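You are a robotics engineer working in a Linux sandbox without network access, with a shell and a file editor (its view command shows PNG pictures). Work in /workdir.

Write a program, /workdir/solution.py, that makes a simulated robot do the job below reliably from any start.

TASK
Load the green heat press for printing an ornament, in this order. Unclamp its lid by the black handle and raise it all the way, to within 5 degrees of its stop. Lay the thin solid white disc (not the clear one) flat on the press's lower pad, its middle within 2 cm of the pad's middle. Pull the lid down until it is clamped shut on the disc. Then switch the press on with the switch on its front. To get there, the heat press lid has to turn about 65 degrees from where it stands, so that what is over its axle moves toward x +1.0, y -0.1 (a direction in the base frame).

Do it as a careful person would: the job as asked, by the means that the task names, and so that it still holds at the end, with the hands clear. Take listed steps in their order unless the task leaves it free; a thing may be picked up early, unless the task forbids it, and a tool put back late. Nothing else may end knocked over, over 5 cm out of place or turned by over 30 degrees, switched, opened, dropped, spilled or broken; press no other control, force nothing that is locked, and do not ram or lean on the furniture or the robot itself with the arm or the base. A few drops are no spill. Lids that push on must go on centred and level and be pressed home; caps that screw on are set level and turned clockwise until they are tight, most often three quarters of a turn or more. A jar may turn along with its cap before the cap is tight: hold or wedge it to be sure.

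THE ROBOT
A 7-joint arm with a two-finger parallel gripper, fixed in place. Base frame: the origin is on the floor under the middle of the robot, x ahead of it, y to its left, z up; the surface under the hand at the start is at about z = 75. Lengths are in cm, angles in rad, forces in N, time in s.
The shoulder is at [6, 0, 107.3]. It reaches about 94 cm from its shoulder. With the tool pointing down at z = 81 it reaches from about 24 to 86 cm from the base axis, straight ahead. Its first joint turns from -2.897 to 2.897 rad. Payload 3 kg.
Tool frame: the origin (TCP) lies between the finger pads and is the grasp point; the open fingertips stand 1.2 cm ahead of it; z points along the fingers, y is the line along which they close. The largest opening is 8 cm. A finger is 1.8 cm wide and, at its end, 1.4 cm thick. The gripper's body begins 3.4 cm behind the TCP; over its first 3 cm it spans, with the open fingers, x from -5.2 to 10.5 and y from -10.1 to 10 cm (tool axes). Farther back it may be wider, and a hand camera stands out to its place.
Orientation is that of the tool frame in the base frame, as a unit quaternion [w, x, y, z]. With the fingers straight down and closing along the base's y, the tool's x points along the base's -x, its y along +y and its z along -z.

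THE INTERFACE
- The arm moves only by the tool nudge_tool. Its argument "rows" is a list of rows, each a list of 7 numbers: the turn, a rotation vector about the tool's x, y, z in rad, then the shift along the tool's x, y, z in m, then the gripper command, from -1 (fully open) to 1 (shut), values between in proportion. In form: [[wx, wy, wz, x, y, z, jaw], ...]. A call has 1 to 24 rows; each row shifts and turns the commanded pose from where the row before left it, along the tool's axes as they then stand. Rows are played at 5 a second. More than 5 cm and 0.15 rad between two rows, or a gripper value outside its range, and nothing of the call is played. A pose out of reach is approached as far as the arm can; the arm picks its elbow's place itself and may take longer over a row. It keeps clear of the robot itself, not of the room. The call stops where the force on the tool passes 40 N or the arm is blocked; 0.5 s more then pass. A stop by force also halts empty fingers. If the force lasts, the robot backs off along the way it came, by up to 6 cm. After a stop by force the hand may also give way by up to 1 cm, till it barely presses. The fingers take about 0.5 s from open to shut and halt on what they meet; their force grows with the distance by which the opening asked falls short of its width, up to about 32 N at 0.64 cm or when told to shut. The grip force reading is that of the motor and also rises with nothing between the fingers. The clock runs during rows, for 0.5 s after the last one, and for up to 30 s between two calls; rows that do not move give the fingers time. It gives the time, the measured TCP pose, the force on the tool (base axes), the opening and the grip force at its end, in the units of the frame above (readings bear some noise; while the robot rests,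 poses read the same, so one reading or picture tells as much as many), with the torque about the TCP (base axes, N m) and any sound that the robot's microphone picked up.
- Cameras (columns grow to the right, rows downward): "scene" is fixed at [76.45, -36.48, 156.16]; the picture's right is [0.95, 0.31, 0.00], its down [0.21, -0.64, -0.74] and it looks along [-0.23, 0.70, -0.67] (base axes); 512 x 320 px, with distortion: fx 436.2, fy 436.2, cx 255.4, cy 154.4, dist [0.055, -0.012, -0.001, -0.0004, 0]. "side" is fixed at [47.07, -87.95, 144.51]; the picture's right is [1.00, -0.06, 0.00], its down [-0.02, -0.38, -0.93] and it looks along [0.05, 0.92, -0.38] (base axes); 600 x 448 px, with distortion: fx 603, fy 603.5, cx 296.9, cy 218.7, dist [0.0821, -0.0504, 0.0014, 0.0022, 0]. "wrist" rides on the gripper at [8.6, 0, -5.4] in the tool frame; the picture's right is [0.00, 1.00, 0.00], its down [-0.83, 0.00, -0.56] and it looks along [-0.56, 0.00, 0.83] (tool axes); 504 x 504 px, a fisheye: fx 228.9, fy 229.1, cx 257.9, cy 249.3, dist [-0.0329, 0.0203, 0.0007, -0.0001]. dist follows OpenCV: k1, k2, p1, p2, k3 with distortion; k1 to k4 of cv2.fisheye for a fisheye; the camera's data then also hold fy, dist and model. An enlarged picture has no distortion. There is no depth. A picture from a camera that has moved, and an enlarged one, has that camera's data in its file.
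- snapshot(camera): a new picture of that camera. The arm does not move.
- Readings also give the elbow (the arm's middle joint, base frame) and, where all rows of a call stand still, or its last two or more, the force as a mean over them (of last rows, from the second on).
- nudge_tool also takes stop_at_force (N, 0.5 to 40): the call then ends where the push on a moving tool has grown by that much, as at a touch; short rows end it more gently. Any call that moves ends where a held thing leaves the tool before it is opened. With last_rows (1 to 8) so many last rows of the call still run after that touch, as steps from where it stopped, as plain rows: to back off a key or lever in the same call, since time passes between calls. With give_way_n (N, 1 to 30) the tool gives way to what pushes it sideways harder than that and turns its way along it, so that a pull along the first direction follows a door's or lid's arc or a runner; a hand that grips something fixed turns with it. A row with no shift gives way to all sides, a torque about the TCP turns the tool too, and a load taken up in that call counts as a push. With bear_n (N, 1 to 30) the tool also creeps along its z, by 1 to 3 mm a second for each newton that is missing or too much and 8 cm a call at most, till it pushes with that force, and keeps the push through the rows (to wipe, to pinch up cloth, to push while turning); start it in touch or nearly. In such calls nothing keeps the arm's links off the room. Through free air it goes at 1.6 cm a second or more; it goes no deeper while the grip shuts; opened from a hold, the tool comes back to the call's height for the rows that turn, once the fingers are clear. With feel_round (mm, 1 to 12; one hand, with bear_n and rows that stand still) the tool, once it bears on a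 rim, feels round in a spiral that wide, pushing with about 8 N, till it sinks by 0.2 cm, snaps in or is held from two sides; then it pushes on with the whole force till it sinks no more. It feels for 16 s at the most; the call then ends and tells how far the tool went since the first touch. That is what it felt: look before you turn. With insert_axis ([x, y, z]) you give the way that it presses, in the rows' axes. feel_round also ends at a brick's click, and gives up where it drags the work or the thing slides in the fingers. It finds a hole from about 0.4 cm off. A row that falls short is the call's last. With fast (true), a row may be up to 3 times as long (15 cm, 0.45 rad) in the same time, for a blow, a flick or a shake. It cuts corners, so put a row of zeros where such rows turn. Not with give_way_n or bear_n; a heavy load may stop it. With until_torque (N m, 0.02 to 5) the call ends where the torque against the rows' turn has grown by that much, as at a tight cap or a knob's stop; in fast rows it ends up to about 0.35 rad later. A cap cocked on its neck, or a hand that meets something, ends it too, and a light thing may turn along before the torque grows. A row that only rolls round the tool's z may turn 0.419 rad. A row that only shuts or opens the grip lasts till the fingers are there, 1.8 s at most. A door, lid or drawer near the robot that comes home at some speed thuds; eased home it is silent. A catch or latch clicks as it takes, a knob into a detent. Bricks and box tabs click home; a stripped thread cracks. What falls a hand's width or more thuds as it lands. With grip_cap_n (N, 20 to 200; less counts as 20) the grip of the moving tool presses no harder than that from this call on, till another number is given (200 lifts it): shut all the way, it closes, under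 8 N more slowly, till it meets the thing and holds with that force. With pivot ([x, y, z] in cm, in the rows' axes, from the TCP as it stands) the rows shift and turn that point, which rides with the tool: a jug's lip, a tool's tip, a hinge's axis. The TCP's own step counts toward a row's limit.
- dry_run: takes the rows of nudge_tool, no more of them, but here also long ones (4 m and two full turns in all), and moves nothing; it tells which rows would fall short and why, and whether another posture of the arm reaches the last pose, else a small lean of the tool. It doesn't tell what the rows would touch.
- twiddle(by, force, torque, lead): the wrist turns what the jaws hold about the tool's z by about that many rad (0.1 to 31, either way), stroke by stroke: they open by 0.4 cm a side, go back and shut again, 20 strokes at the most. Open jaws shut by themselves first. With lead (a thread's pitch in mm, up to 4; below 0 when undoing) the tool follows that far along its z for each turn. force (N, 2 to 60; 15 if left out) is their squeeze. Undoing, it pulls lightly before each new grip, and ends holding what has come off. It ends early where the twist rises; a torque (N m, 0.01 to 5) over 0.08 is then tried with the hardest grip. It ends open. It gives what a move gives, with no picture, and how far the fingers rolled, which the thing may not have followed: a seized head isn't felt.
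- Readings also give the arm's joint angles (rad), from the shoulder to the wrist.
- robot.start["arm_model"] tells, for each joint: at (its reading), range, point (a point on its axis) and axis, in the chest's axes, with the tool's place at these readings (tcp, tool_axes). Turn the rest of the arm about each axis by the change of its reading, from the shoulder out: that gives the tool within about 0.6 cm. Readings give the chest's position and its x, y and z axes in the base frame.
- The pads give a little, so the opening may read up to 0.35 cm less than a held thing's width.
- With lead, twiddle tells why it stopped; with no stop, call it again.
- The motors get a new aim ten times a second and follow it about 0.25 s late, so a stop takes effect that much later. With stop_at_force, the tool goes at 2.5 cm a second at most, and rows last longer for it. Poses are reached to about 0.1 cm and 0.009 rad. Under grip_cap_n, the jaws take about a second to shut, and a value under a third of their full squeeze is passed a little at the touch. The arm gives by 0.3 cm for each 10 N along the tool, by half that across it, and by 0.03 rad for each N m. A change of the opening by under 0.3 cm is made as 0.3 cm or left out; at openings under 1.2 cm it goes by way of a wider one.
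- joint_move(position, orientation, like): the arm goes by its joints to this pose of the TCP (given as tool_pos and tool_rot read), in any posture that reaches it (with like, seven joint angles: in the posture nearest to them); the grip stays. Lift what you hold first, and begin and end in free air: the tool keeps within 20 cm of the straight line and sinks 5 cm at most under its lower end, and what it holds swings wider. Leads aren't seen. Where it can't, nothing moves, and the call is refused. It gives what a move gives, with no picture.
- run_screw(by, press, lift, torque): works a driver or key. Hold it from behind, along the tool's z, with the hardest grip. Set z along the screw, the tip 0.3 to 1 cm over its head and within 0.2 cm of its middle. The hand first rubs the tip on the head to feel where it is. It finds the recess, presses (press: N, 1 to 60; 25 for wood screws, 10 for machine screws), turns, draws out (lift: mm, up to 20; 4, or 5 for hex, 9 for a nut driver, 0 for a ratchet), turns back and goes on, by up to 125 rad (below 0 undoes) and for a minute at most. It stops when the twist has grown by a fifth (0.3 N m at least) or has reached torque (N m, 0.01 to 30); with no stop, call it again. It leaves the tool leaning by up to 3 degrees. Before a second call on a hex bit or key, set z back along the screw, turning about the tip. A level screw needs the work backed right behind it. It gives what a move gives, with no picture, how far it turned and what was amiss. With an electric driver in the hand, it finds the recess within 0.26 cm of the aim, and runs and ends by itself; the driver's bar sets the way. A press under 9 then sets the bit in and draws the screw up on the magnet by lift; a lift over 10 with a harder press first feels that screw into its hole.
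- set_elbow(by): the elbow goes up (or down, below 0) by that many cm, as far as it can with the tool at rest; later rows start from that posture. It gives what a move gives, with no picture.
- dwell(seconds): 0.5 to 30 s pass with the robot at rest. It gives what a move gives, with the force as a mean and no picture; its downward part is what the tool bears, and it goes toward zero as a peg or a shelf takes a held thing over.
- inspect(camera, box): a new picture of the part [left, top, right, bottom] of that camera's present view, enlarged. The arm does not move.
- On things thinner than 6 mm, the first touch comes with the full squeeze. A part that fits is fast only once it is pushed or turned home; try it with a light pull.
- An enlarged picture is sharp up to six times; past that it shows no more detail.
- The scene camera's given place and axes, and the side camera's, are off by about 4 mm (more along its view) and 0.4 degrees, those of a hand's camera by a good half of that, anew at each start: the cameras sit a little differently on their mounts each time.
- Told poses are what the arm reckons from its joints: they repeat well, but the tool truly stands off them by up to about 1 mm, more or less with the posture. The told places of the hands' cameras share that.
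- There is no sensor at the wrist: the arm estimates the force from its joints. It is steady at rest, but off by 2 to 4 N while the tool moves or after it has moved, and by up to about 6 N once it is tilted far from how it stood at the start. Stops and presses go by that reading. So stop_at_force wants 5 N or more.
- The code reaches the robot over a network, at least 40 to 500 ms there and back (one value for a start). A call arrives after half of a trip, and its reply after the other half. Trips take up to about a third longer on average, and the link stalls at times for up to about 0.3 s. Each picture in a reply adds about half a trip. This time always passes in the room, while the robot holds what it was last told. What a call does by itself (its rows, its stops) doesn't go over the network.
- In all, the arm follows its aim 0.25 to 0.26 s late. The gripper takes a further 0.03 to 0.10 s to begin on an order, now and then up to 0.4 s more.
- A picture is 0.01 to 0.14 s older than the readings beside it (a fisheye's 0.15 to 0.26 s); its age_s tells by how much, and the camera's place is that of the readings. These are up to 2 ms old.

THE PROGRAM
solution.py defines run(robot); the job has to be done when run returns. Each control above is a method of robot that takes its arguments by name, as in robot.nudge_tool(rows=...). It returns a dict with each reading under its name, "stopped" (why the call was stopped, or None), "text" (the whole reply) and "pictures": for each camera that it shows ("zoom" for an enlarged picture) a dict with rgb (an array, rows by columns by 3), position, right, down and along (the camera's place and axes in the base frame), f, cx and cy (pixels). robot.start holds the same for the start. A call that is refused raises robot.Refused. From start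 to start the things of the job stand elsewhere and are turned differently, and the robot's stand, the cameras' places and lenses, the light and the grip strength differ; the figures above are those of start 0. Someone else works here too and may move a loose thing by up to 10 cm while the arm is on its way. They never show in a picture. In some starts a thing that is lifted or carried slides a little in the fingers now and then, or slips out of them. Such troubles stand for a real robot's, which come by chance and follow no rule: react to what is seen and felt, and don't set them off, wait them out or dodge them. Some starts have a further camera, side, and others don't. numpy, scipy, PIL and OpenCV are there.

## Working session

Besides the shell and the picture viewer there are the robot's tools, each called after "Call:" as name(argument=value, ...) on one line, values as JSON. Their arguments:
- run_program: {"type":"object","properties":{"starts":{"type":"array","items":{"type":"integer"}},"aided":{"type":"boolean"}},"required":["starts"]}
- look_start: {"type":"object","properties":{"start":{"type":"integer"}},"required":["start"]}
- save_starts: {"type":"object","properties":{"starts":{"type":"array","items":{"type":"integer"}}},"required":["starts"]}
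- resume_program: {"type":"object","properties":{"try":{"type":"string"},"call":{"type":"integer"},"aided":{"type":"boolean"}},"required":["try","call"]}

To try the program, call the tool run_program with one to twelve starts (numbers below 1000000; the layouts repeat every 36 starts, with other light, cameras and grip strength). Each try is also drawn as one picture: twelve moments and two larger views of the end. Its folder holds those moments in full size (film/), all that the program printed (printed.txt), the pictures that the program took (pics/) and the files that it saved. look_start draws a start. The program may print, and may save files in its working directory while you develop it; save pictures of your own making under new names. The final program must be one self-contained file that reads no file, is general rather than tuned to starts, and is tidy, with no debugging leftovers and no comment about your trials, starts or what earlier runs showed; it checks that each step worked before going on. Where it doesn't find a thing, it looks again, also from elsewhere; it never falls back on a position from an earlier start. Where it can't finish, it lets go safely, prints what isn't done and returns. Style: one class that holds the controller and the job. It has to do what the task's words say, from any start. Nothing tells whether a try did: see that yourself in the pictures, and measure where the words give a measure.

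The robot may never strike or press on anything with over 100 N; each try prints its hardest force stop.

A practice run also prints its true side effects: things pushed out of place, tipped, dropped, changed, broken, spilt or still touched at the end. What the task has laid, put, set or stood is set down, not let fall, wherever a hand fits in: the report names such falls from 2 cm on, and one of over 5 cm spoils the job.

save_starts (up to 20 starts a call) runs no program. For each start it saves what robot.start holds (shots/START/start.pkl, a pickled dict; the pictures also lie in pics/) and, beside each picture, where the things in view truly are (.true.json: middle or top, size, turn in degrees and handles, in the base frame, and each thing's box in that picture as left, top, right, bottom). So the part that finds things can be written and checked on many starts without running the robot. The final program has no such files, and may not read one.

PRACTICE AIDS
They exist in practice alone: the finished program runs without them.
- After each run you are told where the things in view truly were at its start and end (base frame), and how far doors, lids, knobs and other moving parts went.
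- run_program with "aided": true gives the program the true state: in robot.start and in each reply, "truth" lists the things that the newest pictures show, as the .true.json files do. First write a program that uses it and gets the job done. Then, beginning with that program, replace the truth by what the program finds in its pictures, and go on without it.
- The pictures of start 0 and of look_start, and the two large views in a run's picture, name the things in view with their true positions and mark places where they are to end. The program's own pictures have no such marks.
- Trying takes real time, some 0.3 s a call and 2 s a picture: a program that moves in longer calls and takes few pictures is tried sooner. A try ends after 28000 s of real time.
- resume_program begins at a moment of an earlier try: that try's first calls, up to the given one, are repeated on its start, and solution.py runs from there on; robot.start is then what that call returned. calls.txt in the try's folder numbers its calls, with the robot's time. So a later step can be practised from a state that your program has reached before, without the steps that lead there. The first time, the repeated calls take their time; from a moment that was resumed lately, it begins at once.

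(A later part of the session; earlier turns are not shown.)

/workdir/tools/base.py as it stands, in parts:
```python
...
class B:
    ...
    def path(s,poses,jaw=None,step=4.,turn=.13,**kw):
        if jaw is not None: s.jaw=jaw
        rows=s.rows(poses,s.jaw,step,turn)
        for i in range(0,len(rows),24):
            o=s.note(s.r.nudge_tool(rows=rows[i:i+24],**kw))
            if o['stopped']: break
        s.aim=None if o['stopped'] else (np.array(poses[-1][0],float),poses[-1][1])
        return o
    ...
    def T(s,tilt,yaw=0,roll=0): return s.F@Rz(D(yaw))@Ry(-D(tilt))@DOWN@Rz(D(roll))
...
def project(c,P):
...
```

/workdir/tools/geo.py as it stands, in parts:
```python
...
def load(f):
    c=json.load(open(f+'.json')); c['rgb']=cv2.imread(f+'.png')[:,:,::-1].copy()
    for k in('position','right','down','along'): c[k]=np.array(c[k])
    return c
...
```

View /workdir/view/d_radial.png

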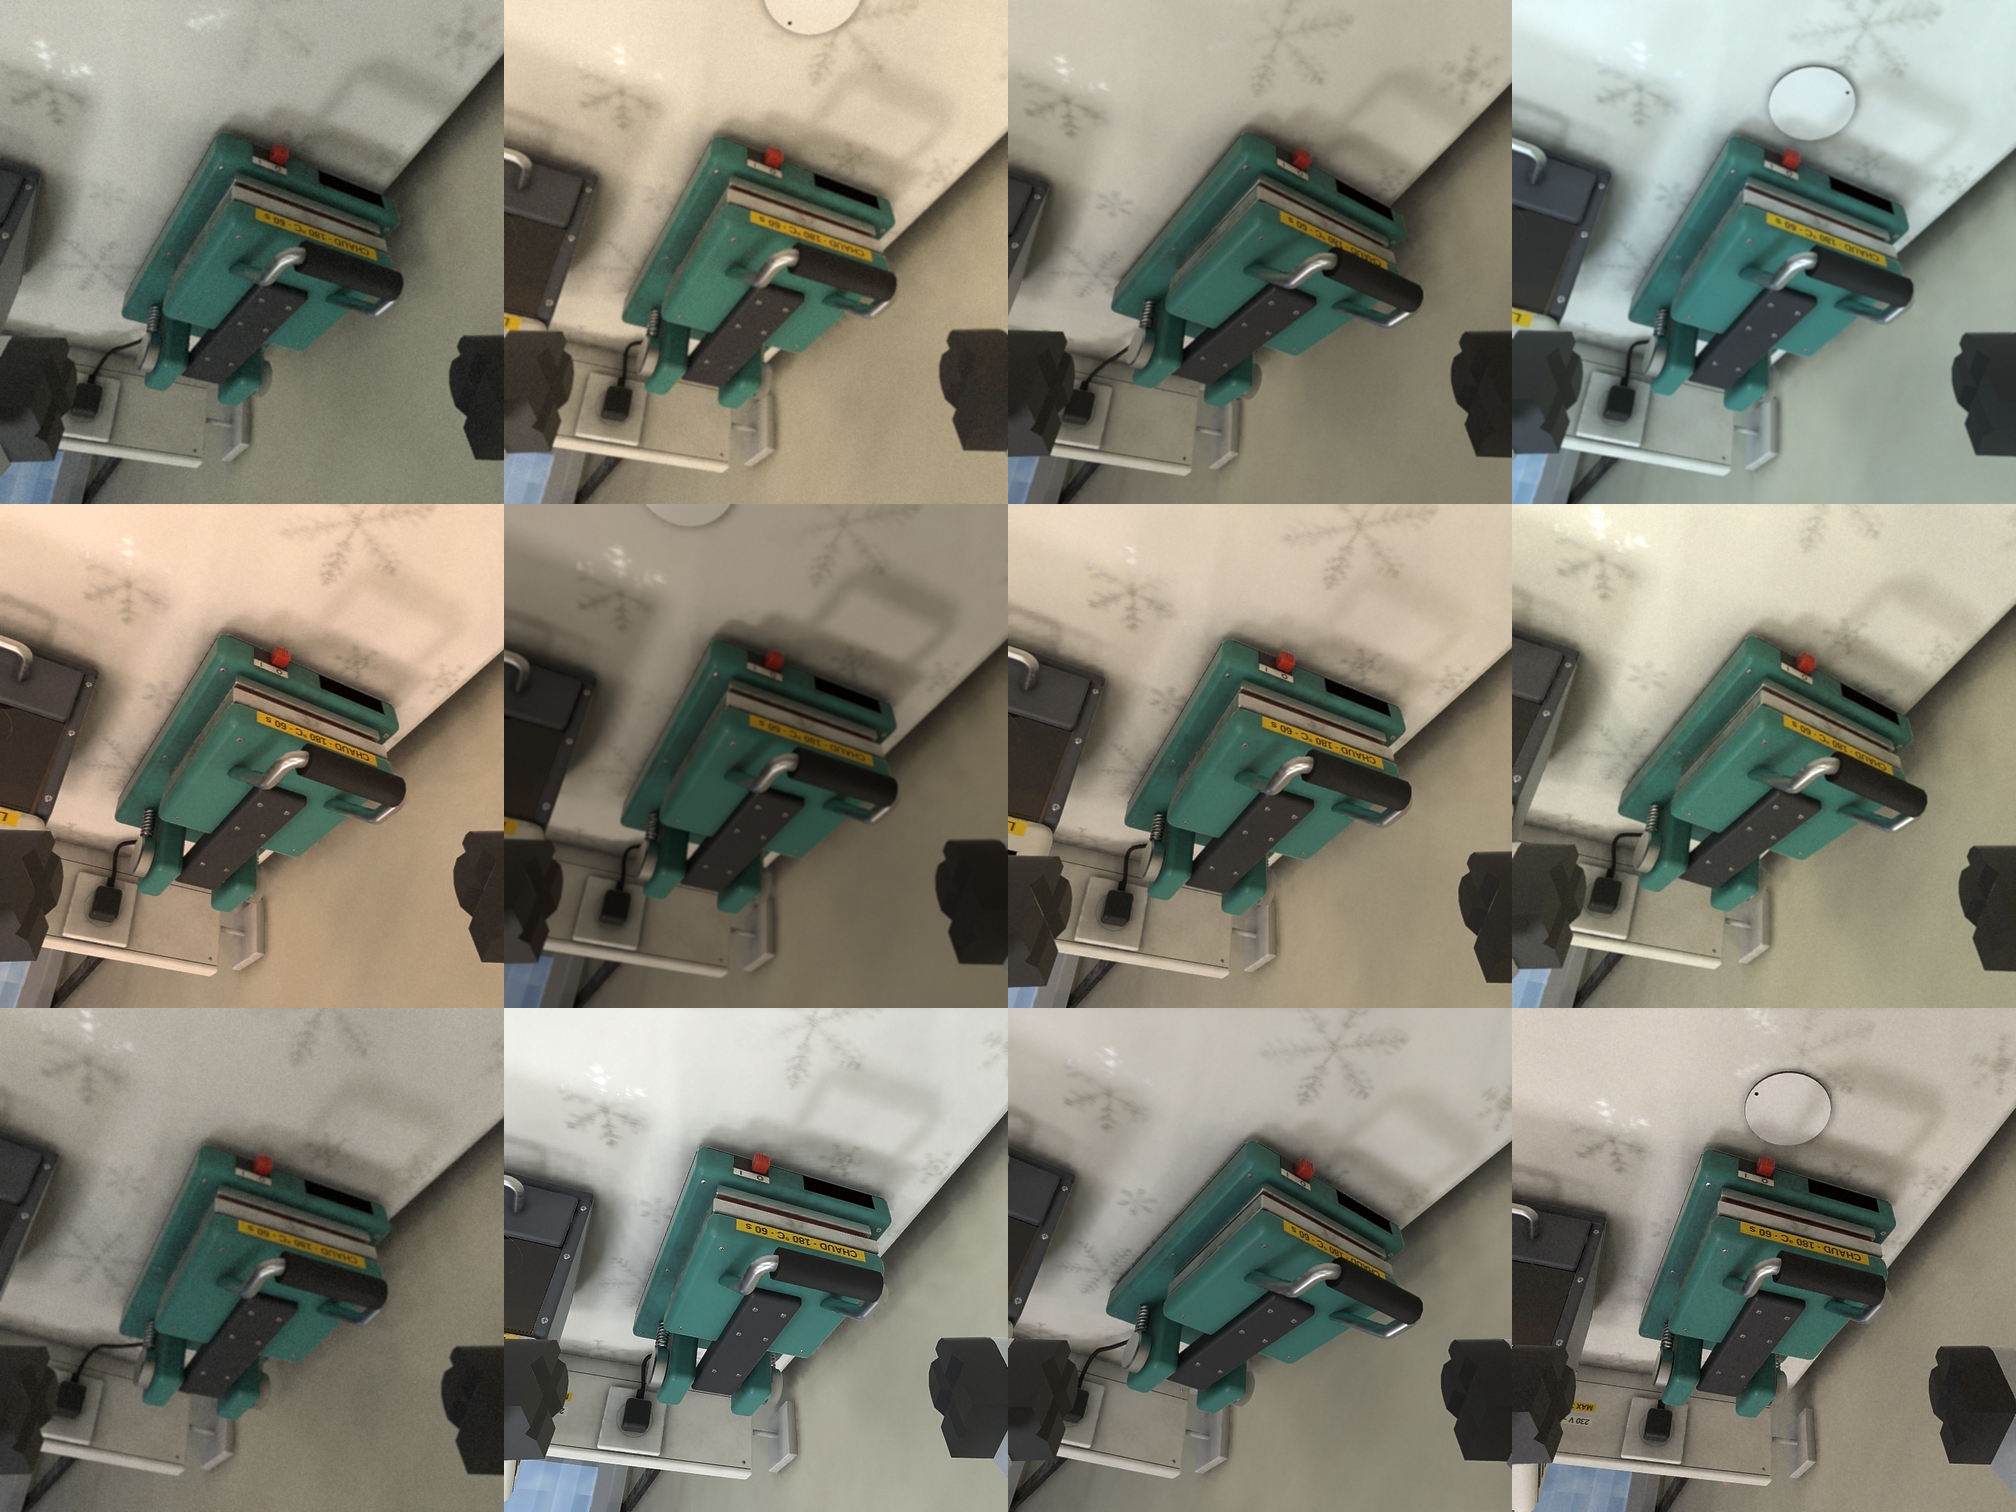

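View /workdir/view/d_front.png

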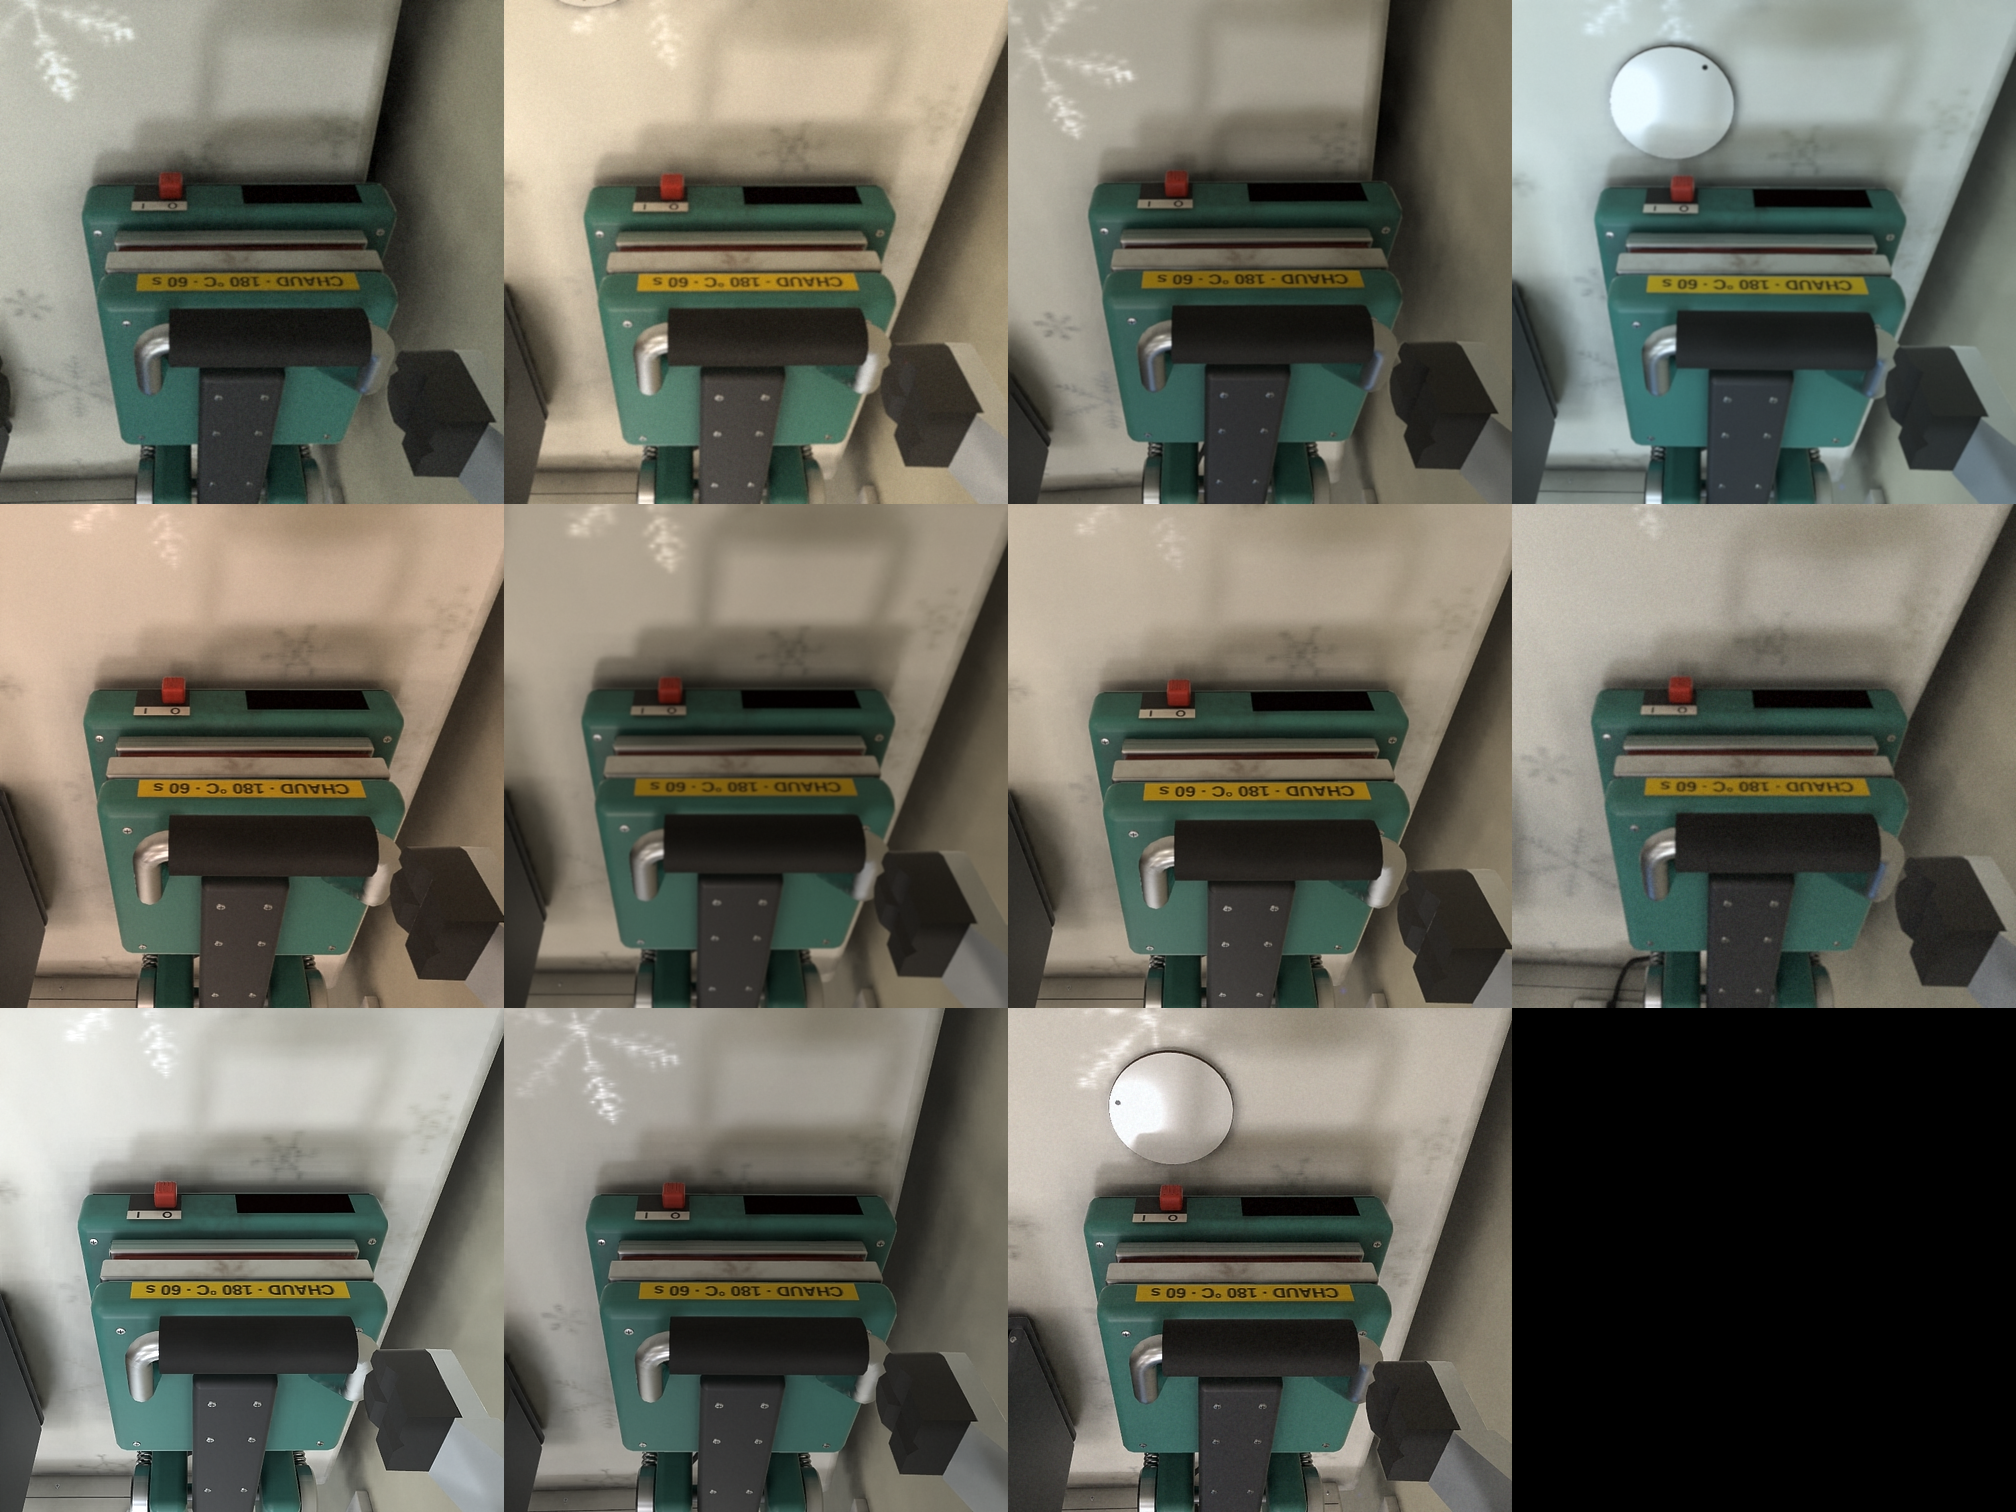

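```bash
cd /workdir; export PYTHONPATH=$PYTHONPATH:tools; cat > tools/data.py <<'E'
import pickle,glob,numpy as np,cv2
from base import *
ST=[0,6,7,8,9,13,16,18,25,30,31,34]
def dat(n):
    d=pickle.load(open(f'/workdir/runs/010_start{n}/data.pkl','rb'))
    for k,c in d.items():
        if isinstance(c,dict):
            for j in('position','right','down','along'): c[j]=np.array(c[j],float)
    return d
def mont(ims,cols,out,scale=1):
    h=max(i.shape[0] for i in ims); w=max(i.shape[1] for i in ims); rows=(len(ims)+cols-1)//cols
    M=np.zeros((rows*h,cols*w,3),np.uint8)
    for k,i in enumerate(ims):
        if i.ndim==2: i=np.dstack([i]*3)
        M[k//cols*h:k//cols*h+i.shape[0],k%cols*w:k%cols*w+i.shape[1]]=i
    if scale!=1: M=cv2.resize(M,None,fx=scale,fy=scale,interpolation=cv2.INTER_AREA)
    cv2.imwrite('/workdir/view/'+out,M[:,:,::-1])
E
python - <<'E'
from data import *
A=[dat(n) for n in ST]
for k in('survey','high','low'): mont([d[k]['rgb'] for d in A],4,f'd_{k}.png',.8)
print(A[0]['low'].keys(), A[0]['low']['rgb'].shape)
E
```

```text
dict_keys(['position', 'right', 'down', 'along', 'f', 'cx', 'cy', 'age_s', 'rgb', 'p', 'R', 'gap', 'disc']) (504, 504, 3)
```

View /workdir/view/d_survey.png

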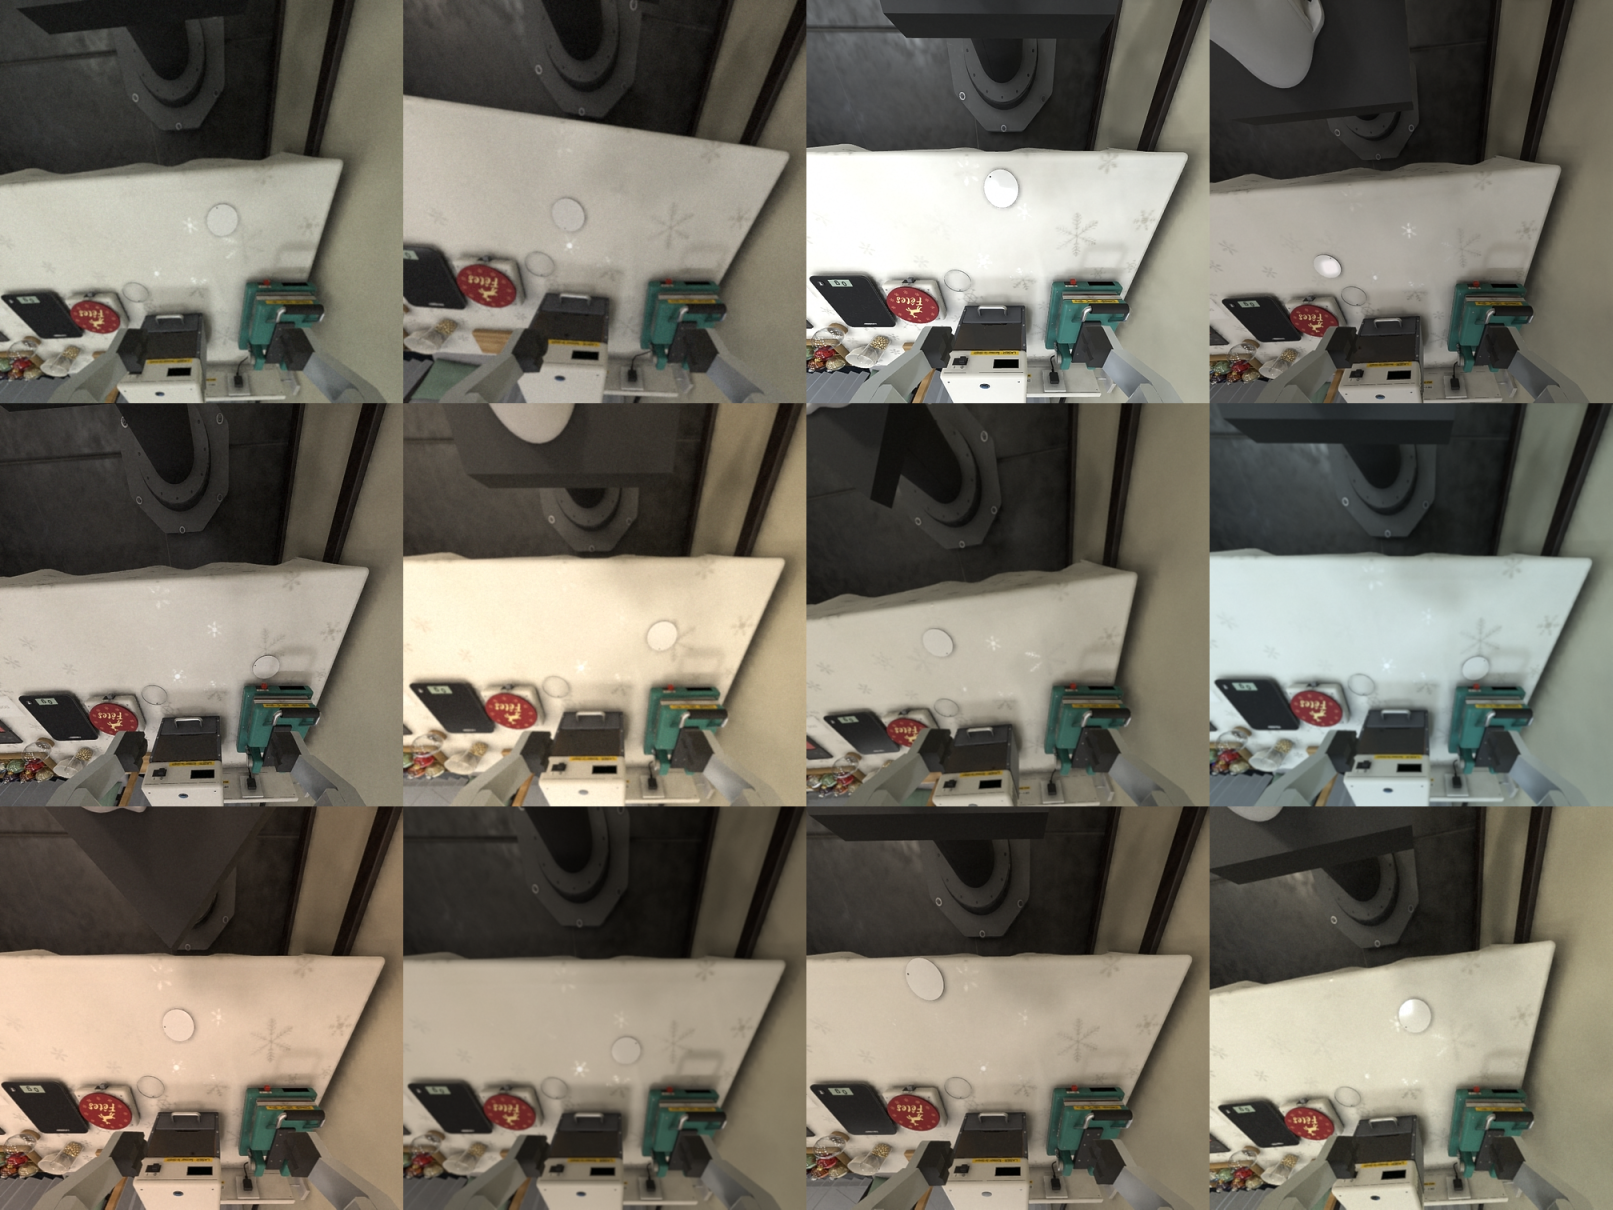

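View /workdir/view/d_high.png

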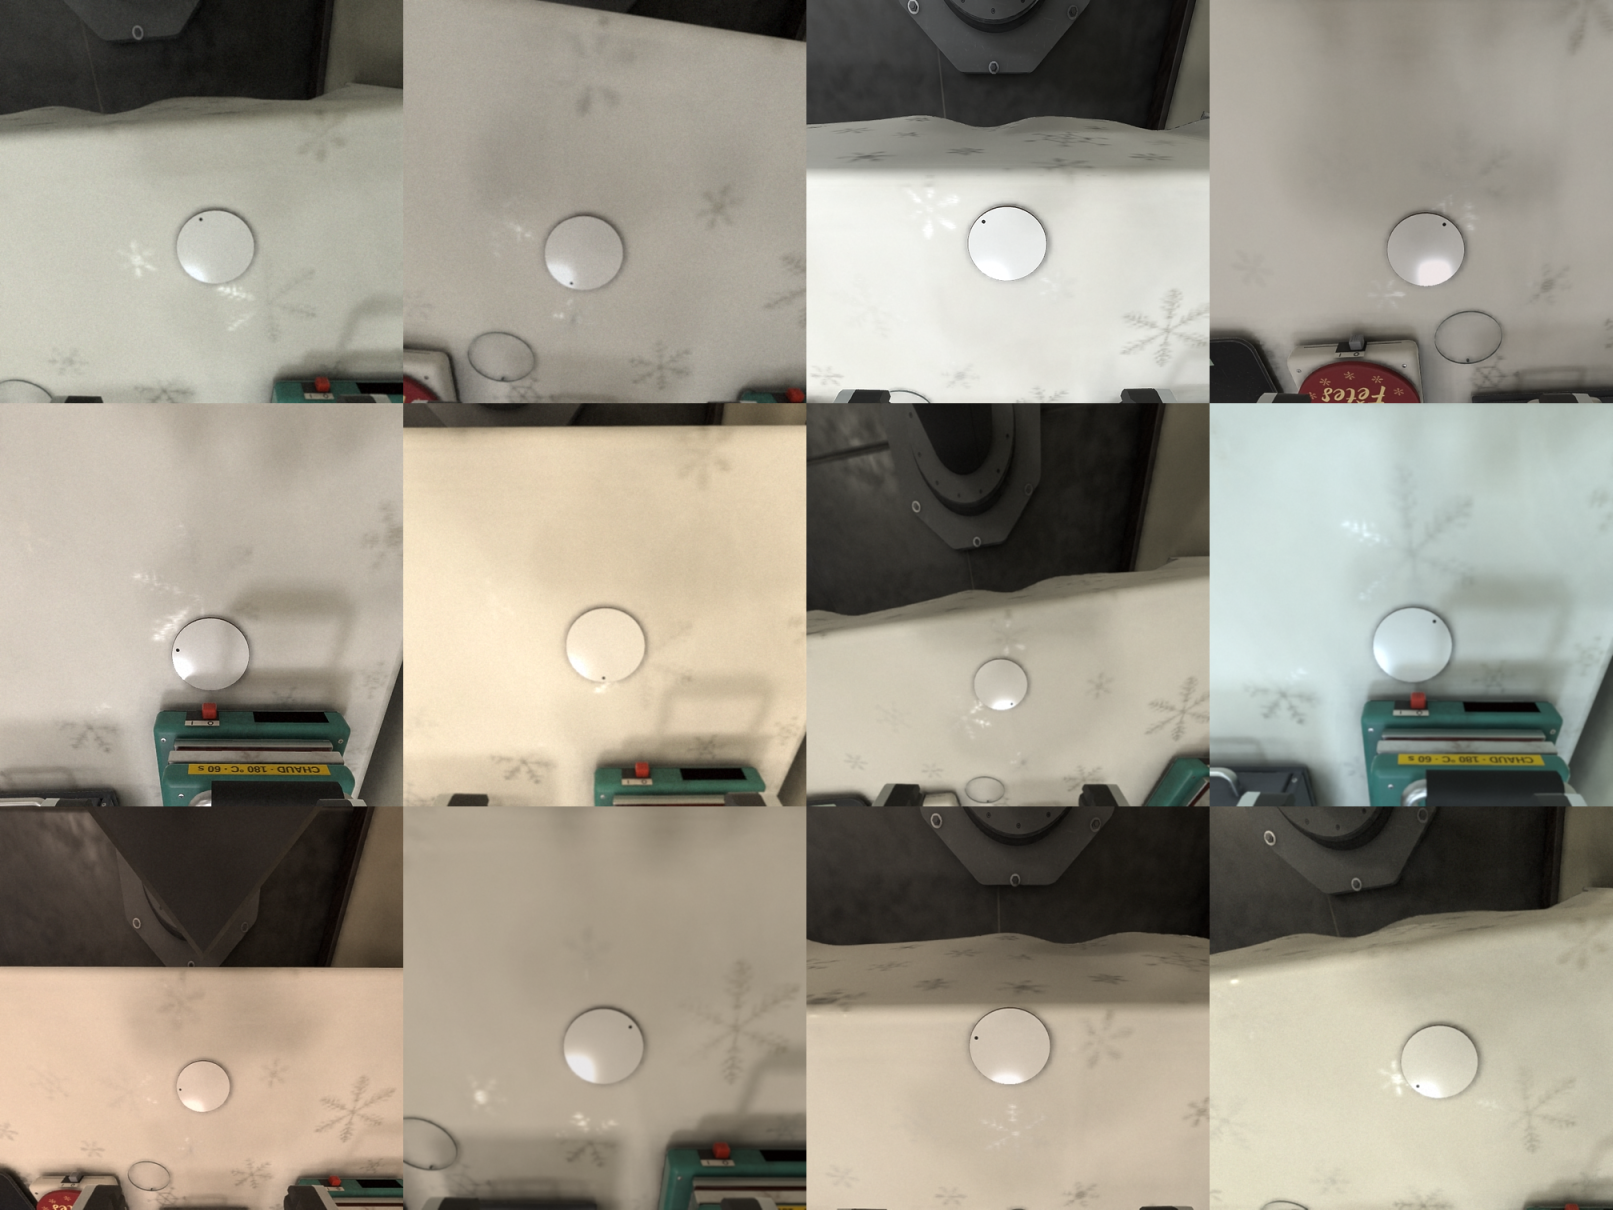

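View /workdir/view/d_low.png

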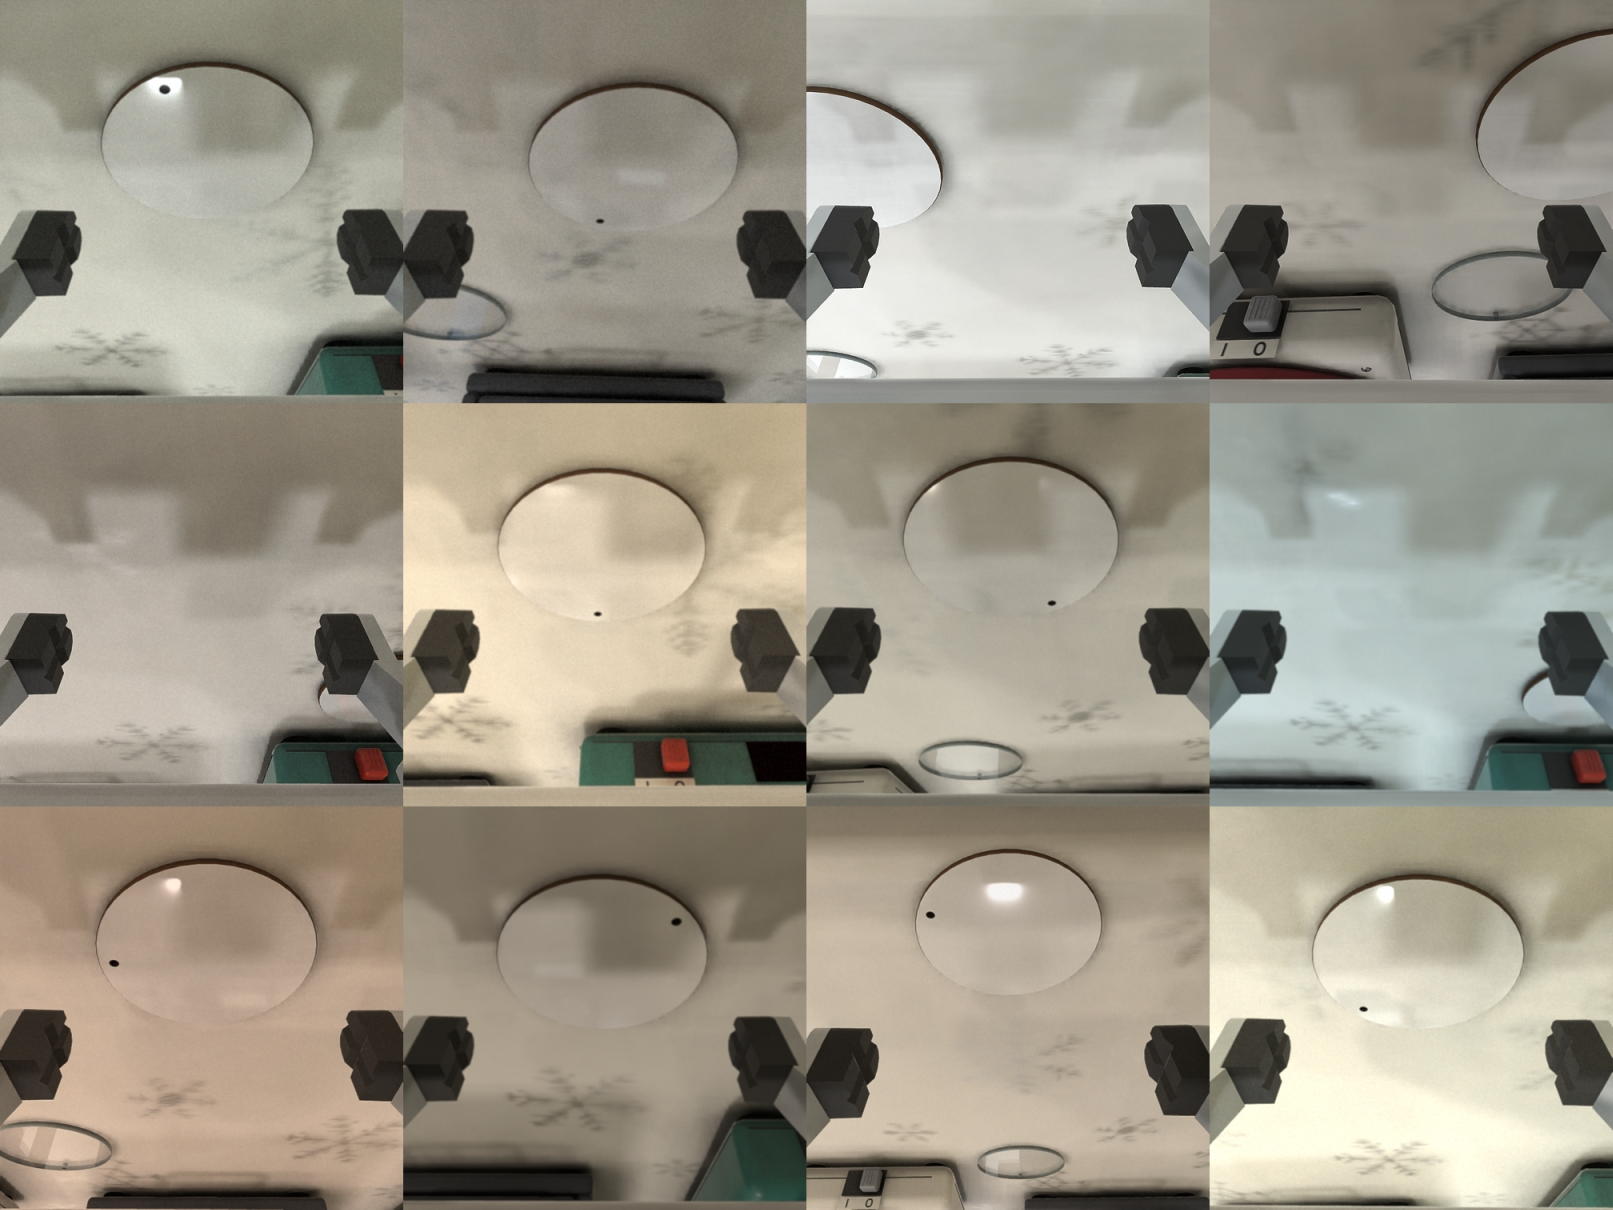

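```bash
cd /workdir; export PYTHONPATH=$PYTHONPATH:tools; cat > /tmp/c1.py <<'E'
from data import *
from scipy.optimize import least_squares
from scipy.ndimage import map_coordinates, gaussian_filter1d
def samp(img,q): return map_coordinates(img,[q[...,1],q[...,0]],order=1,mode='nearest')
def edges(c,ctr,z,R=3.8,w=.45):
    L=cv2.GaussianBlur(c['rgb'].astype(np.float32).mean(2),(0,0),1.)
    a0=np.arctan2(*(c['position']-ctr)[1::-1]); a=a0+np.radians(np.arange(-80,81,2)); r=R+np.arange(-w,w,.01)
    P=np.stack([ctr[0]+np.cos(a)[:,None]*r,ctr[1]+np.sin(a)[:,None]*r,np.full((len(a),len(r)),z)],-1)
    q=project(c,P); I=samp(L,q); g=-np.gradient(gaussian_filter1d(I,2,axis=1),axis=1); k=g.argmax(1)
    ok=(q.min((1,2))>1)&(q.max((1,2))<502)
    return P[np.arange(len(a)),k][ok]
def fingers(c):
    L=cv2.GaussianBlur(c['rgb'].astype(np.float32).mean(2),(0,0),1.)
    return L
if __name__=='__main__':
  for n in ST:
    d=dat(n); 
    for k in('high','low'):
        c=d[k]; t=np.array(c['disc'])
        try:
            E=edges(c,t,75.3,w=.6)
            if len(E)<20: continue
            f=least_squares(lambda x:np.hypot(*(E[:,:2]-x[:2]).T)-x[2],[*t[:2],3.8],loss='soft_l1',f_scale=.02)
            e=np.r_[f.x[:2]-t[:2],0]
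            print(n,k,t[2],'err tool',(c['R'].T@e).round(3)[:2],'R',f.x[2].round(3),'res',np.median(abs(f.fun)).round(3),len(E),'cam',(c['R'].T@(c['position']-c['p'])).round(2),'f',c['f'],c['gap'])
        except Exception as ex: print(n,k,ex)
E
python /tmp/c1.py
```

```text
0 high 75.1 err tool [0.087 0.134] R 3.703 res 0.007 81 cam [ 8.58 -0.07 -5.41] f 374.2 7.99
0 low 75.1 err tool [0.072 0.109] R 3.699 res 0.003 81 cam [ 8.52  0.01 -5.44] f 427.5 7.99
6 high 75.1 err tool [ 0.035 -0.122] R 3.752 res 0.008 81 cam [ 8.55 -0.01 -5.44] f 374.2 7.99
6 low 75.1 err tool [ 0.581 -0.384] R 3.291 res 0.266 70 cam [ 8.52  0.   -5.48] f 427.5 7.99
7 high 75.1 err tool [-0.184 -0.279] R 3.683 res 0.007 81 cam [ 8.56  0.05 -5.48] f 382.2 8.0
7 low 75.1 err tool [0.428 0.252] R 3.6 res 0.201 51 cam [ 8.53  0.01 -5.45] f 427.5 8.0
8 high 75.1 err tool [-0.103 -0.043] R 3.674 res 0.006 81 cam [ 8.54 -0.05 -5.44] f 375.3 8.01
8 low 75.1 err tool [ 0.642 -1.318] R 2.769 res 0.115 51 cam [ 8.61  0.   -5.48] f 427.5 8.01
9 high 75.1 err tool [-0.386 -0.147] R 3.673 res 0.007 81 cam [ 8.6   0.   -5.44] f 378.6 8.01
9 low 75.1 err tool [-0.071 -0.451] R 3.764 res 0.118 46 cam [ 8.57  0.01 -5.48] f 427.5 8.01
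13 high 75.1 err tool [-0.092 -0.099] R 3.688 res 0.006 81 cam [ 8.53 -0.08 -5.36] f 384.4 7.99
13 low 75.1 err tool [-0.006 -0.054] R 3.655 res 0.003 81 cam [ 8.5  -0.04 -5.49] f 427.5 7.99
16 high 75.1 err tool [ 0.159 -0.017] R 3.703 res 0.009 81 cam [ 8.55 -0.05 -5.43] f 257.1 8.01
16 low 75.1 err tool [ 0.244 -0.009] R 3.709 res 0.004 81 cam [ 8.61 -0.03 -5.46] f 427.5 8.01
18 high 75.1 err tool [-0.093  0.065] R 3.7 res 0.006 81 cam [ 8.59 -0.01 -5.48] f 382.2 8.0
18 low 75.1 err tool [ 0.289 -1.175] R 2.825 res 0.032 49 cam [ 8.61 -0.01 -5.47] f 427.5 8.0
25 high 75.1 err tool [0.342 0.068] R 3.765 res 0.009 81 cam [ 8.54 -0.   -5.43] f 252.1 7.99
25 low 75.1 err tool [0.415 0.072] R 3.793 res 0.004 81 cam [ 8.61 -0.04 -5.48] f 427.5 7.99
30 high 75.1 err tool [-0.131 -0.154] R 3.709 res 0.007 81 cam [ 8.56 -0.01 -5.41] f 386.4 7.99
30 low 75.1 err tool [-0.127 -0.215] R 3.709 res 0.003 81 cam [ 8.56 -0.07 -5.41] f 427.5 7.99
31 high 75.1 err tool [ 0.028 -0.055] R 3.777 res 0.007 81 cam [ 8.59  0.04 -5.47] f 383.2 8.01
31 low 75.1 err tool [-0.206  0.024] R 3.873 res 0.003 81 cam [ 8.6  -0.02 -5.44] f 427.5 8.01
34 high 75.1 err tool [-0.061  0.23 ] R 3.711 res 0.007 81 cam [ 8.53  0.02 -5.44] f 371.4 8.0
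34 low 75.1 err tool [-0.105  0.122] R 3.733 res 0.004 81 cam [ 8.61  0.04 -5.45] f 427.5 8.0
```

```bash
cd /workdir; export PYTHONPATH=$PYTHONPATH:tools; python - <<'E'
from data import *
ims=[]
for n in (0,7,16,30):
    c=dat(n)['low']
    a=c['rgb'][235:395,0:130]; b=c['rgb'][235:395,374:504]
    ims+= [cv2.resize(np.clip(np.hstack([a,b]).astype(int)*2,0,255).astype(np.uint8),None,fx=3,fy=3,interpolation=cv2.INTER_CUBIC)]
mont(ims,2,'fing.png')
E
```

```text
(no output)
```

View /workdir/view/fing.png

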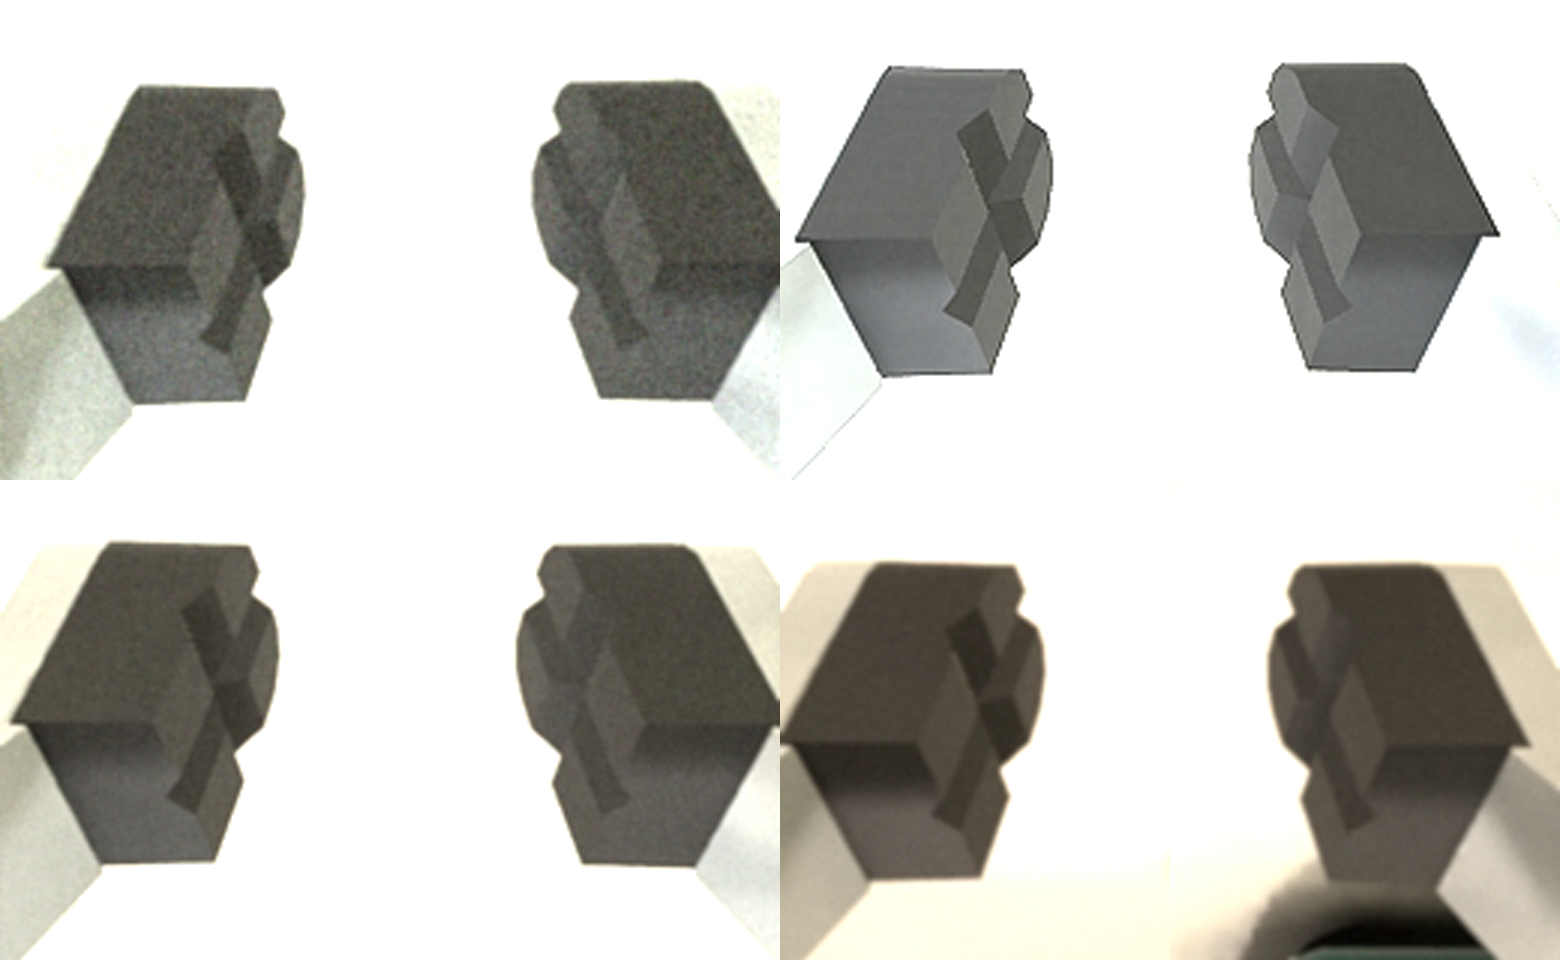

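```bash
cd /workdir; export PYTHONPATH=$PYTHONPATH:tools; cat > /tmp/c2.py <<'E'
from data import *
import sys; sys.path.insert(0,'/tmp')
from c1 import *
def feat(c):
    L=cv2.GaussianBlur(c['rgb'].astype(np.float32).mean(2),(0,0),.8)
    out=[]
    for side in(0,1):
        I=L if side==0 else L[:,::-1]
        sub=I[240:390,0:140]; lo=np.percentile(sub,10); m=(sub<lo*1.7+5).astype(np.uint8)
        m=cv2.morphologyEx(m,cv2.MORPH_OPEN,np.ones((9,9)))
        n,lab,st,_=cv2.connectedComponentsWithStats(m); k=1+st[1:,4].argmax(); x,y,w,h,_=st[k]
        x1=x+w-1; y0=y+240
        pr=I[y0+30:y0+42,x1-8:x1+9].mean(0); g=np.diff(pr); j=g.argmax(); gg=np.clip(g[max(j-3,0):j+4],0,None); col=x1-8+.5+(np.arange(max(j-3,0),max(j-3,0)+len(gg))*gg).sum()/gg.sum()
        pr=I[y0-8:y0+9,x1-40:x1-18].mean(1); g=-np.diff(pr); j=g.argmax(); gg=np.clip(g[max(j-3,0):j+4],0,None); row=y0-8+.5+(np.arange(max(j-3,0),max(j-3,0)+len(gg))*gg).sum()/gg.sum()
        out.append((col if side==0 else 503-col,row))
    return np.array(out)
def mid(c):
    (a,ra),(b,rb)=feat(c); d=c['f']*8/(b-a)
    return c['position']+d*(c['along']+c['right']*((a+b)/2-c['cx'])/c['f']+c['down']*((ra+rb)/2-c['cy'])/c['f']),d,ra-rb
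if __name__=='__main__':
  Ms=[];A=[]
  for n in ST:
    d=dat(n); c=d['low']; m,dd,roll=mid(c); M=c['R'].T@(m-c['p']); Ms.append(M); A.append(d); print(n,M.round(3),dd.round(2),roll.round(1))
  M0=np.mean(Ms,0); print(M0,np.std(Ms,0))
  errs=[]
  for n,d,M in zip(ST,A,Ms):
    for k in('high','low'):
        if k=='low' and n in(6,7,8,9,18): continue
        c=dict(d[k]); t=np.array(c['disc']); c['position']=c['position']+c['R']@(M0-M)
        E=edges(c,t,75.3,w=.6)
        f=least_squares(lambda x:np.hypot(*(E[:,:2]-x[:2]).T)-x[2],[*t[:2],3.8],loss='soft_l1',f_scale=.02)
        e=np.r_[f.x[:2]-t[:2],0]; errs.append([k=='low',*(c['R'].T@e)[:2],f.x[2]])
        print(n,k,np.round(errs[-1][1:],3))
  errs=np.array(errs)
  for k in(0,1): print(errs[errs[:,0]==k].mean(0).round(3),errs[errs[:,0]==k].std(0).round(3))
  pickle.dump({n:M0-M for n,M in zip(ST,Ms)},open('/tmp/off.pkl','wb'))
E
python /tmp/c2.py
```

```text
0 [-0.062  0.215  1.668] 10.71 1.7
6 [ 0.208 -0.024  1.45 ] 10.4 -0.1
7 [-0.189 -0.187  1.998] 11.06 1.6
8 [-1.179  0.551  2.905] 12.44 -3.4
9 [-0.463 -0.29   2.027] 11.29 -0.2
13 [-0.128 -0.049  1.815] 10.89 1.4
16 [ 0.256 -0.014  1.682] 10.6 -0.4
18 [-0.026  0.009  1.777] 10.85 -1.4
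25 [0.62  0.073 1.432] 10.2 -0.7
30 [-0.067 -0.231  1.702] 10.74 -0.2
31 [0.101 0.067 1.224] 10.29 3.6
34 [-0.068  0.201  1.63 ] 10.74 -1.4
[-0.08311914  0.02687376  1.77573115] [0.41752159 0.2173491  0.4046543 ]
0 high [ 0.11  -0.058  3.689]
0 low [ 0.155 -0.083  3.652]
6 high [-0.121 -0.07   3.71 ]
7 high [-0.171 -0.07   3.712]
8 high [ 0.598 -0.407  3.663]
9 high [-0.118  0.165  3.708]
13 high [-0.063 -0.027  3.694]
13 low [0.005 0.021 3.669]
16 high [-0.134  0.023  3.685]
16 low [-0.029  0.031  3.678]
18 high [-0.147  0.083  3.698]
25 high [-0.198  0.024  3.699]
25 low [-0.019  0.021  3.666]
30 high [-0.12   0.102  3.705]
30 low [-0.07   0.044  3.678]
31 high [ 0.081 -0.093  3.697]
31 low [ 0.041 -0.016  3.683]
34 high [-0.011  0.052  3.689]
34 low [ 0.027 -0.055  3.666]
[ 0.    -0.025 -0.023  3.696] [0.    0.209 0.139 0.013]
[ 1.     0.016 -0.005  3.67 ] [0.    0.066 0.044 0.01 ]
```

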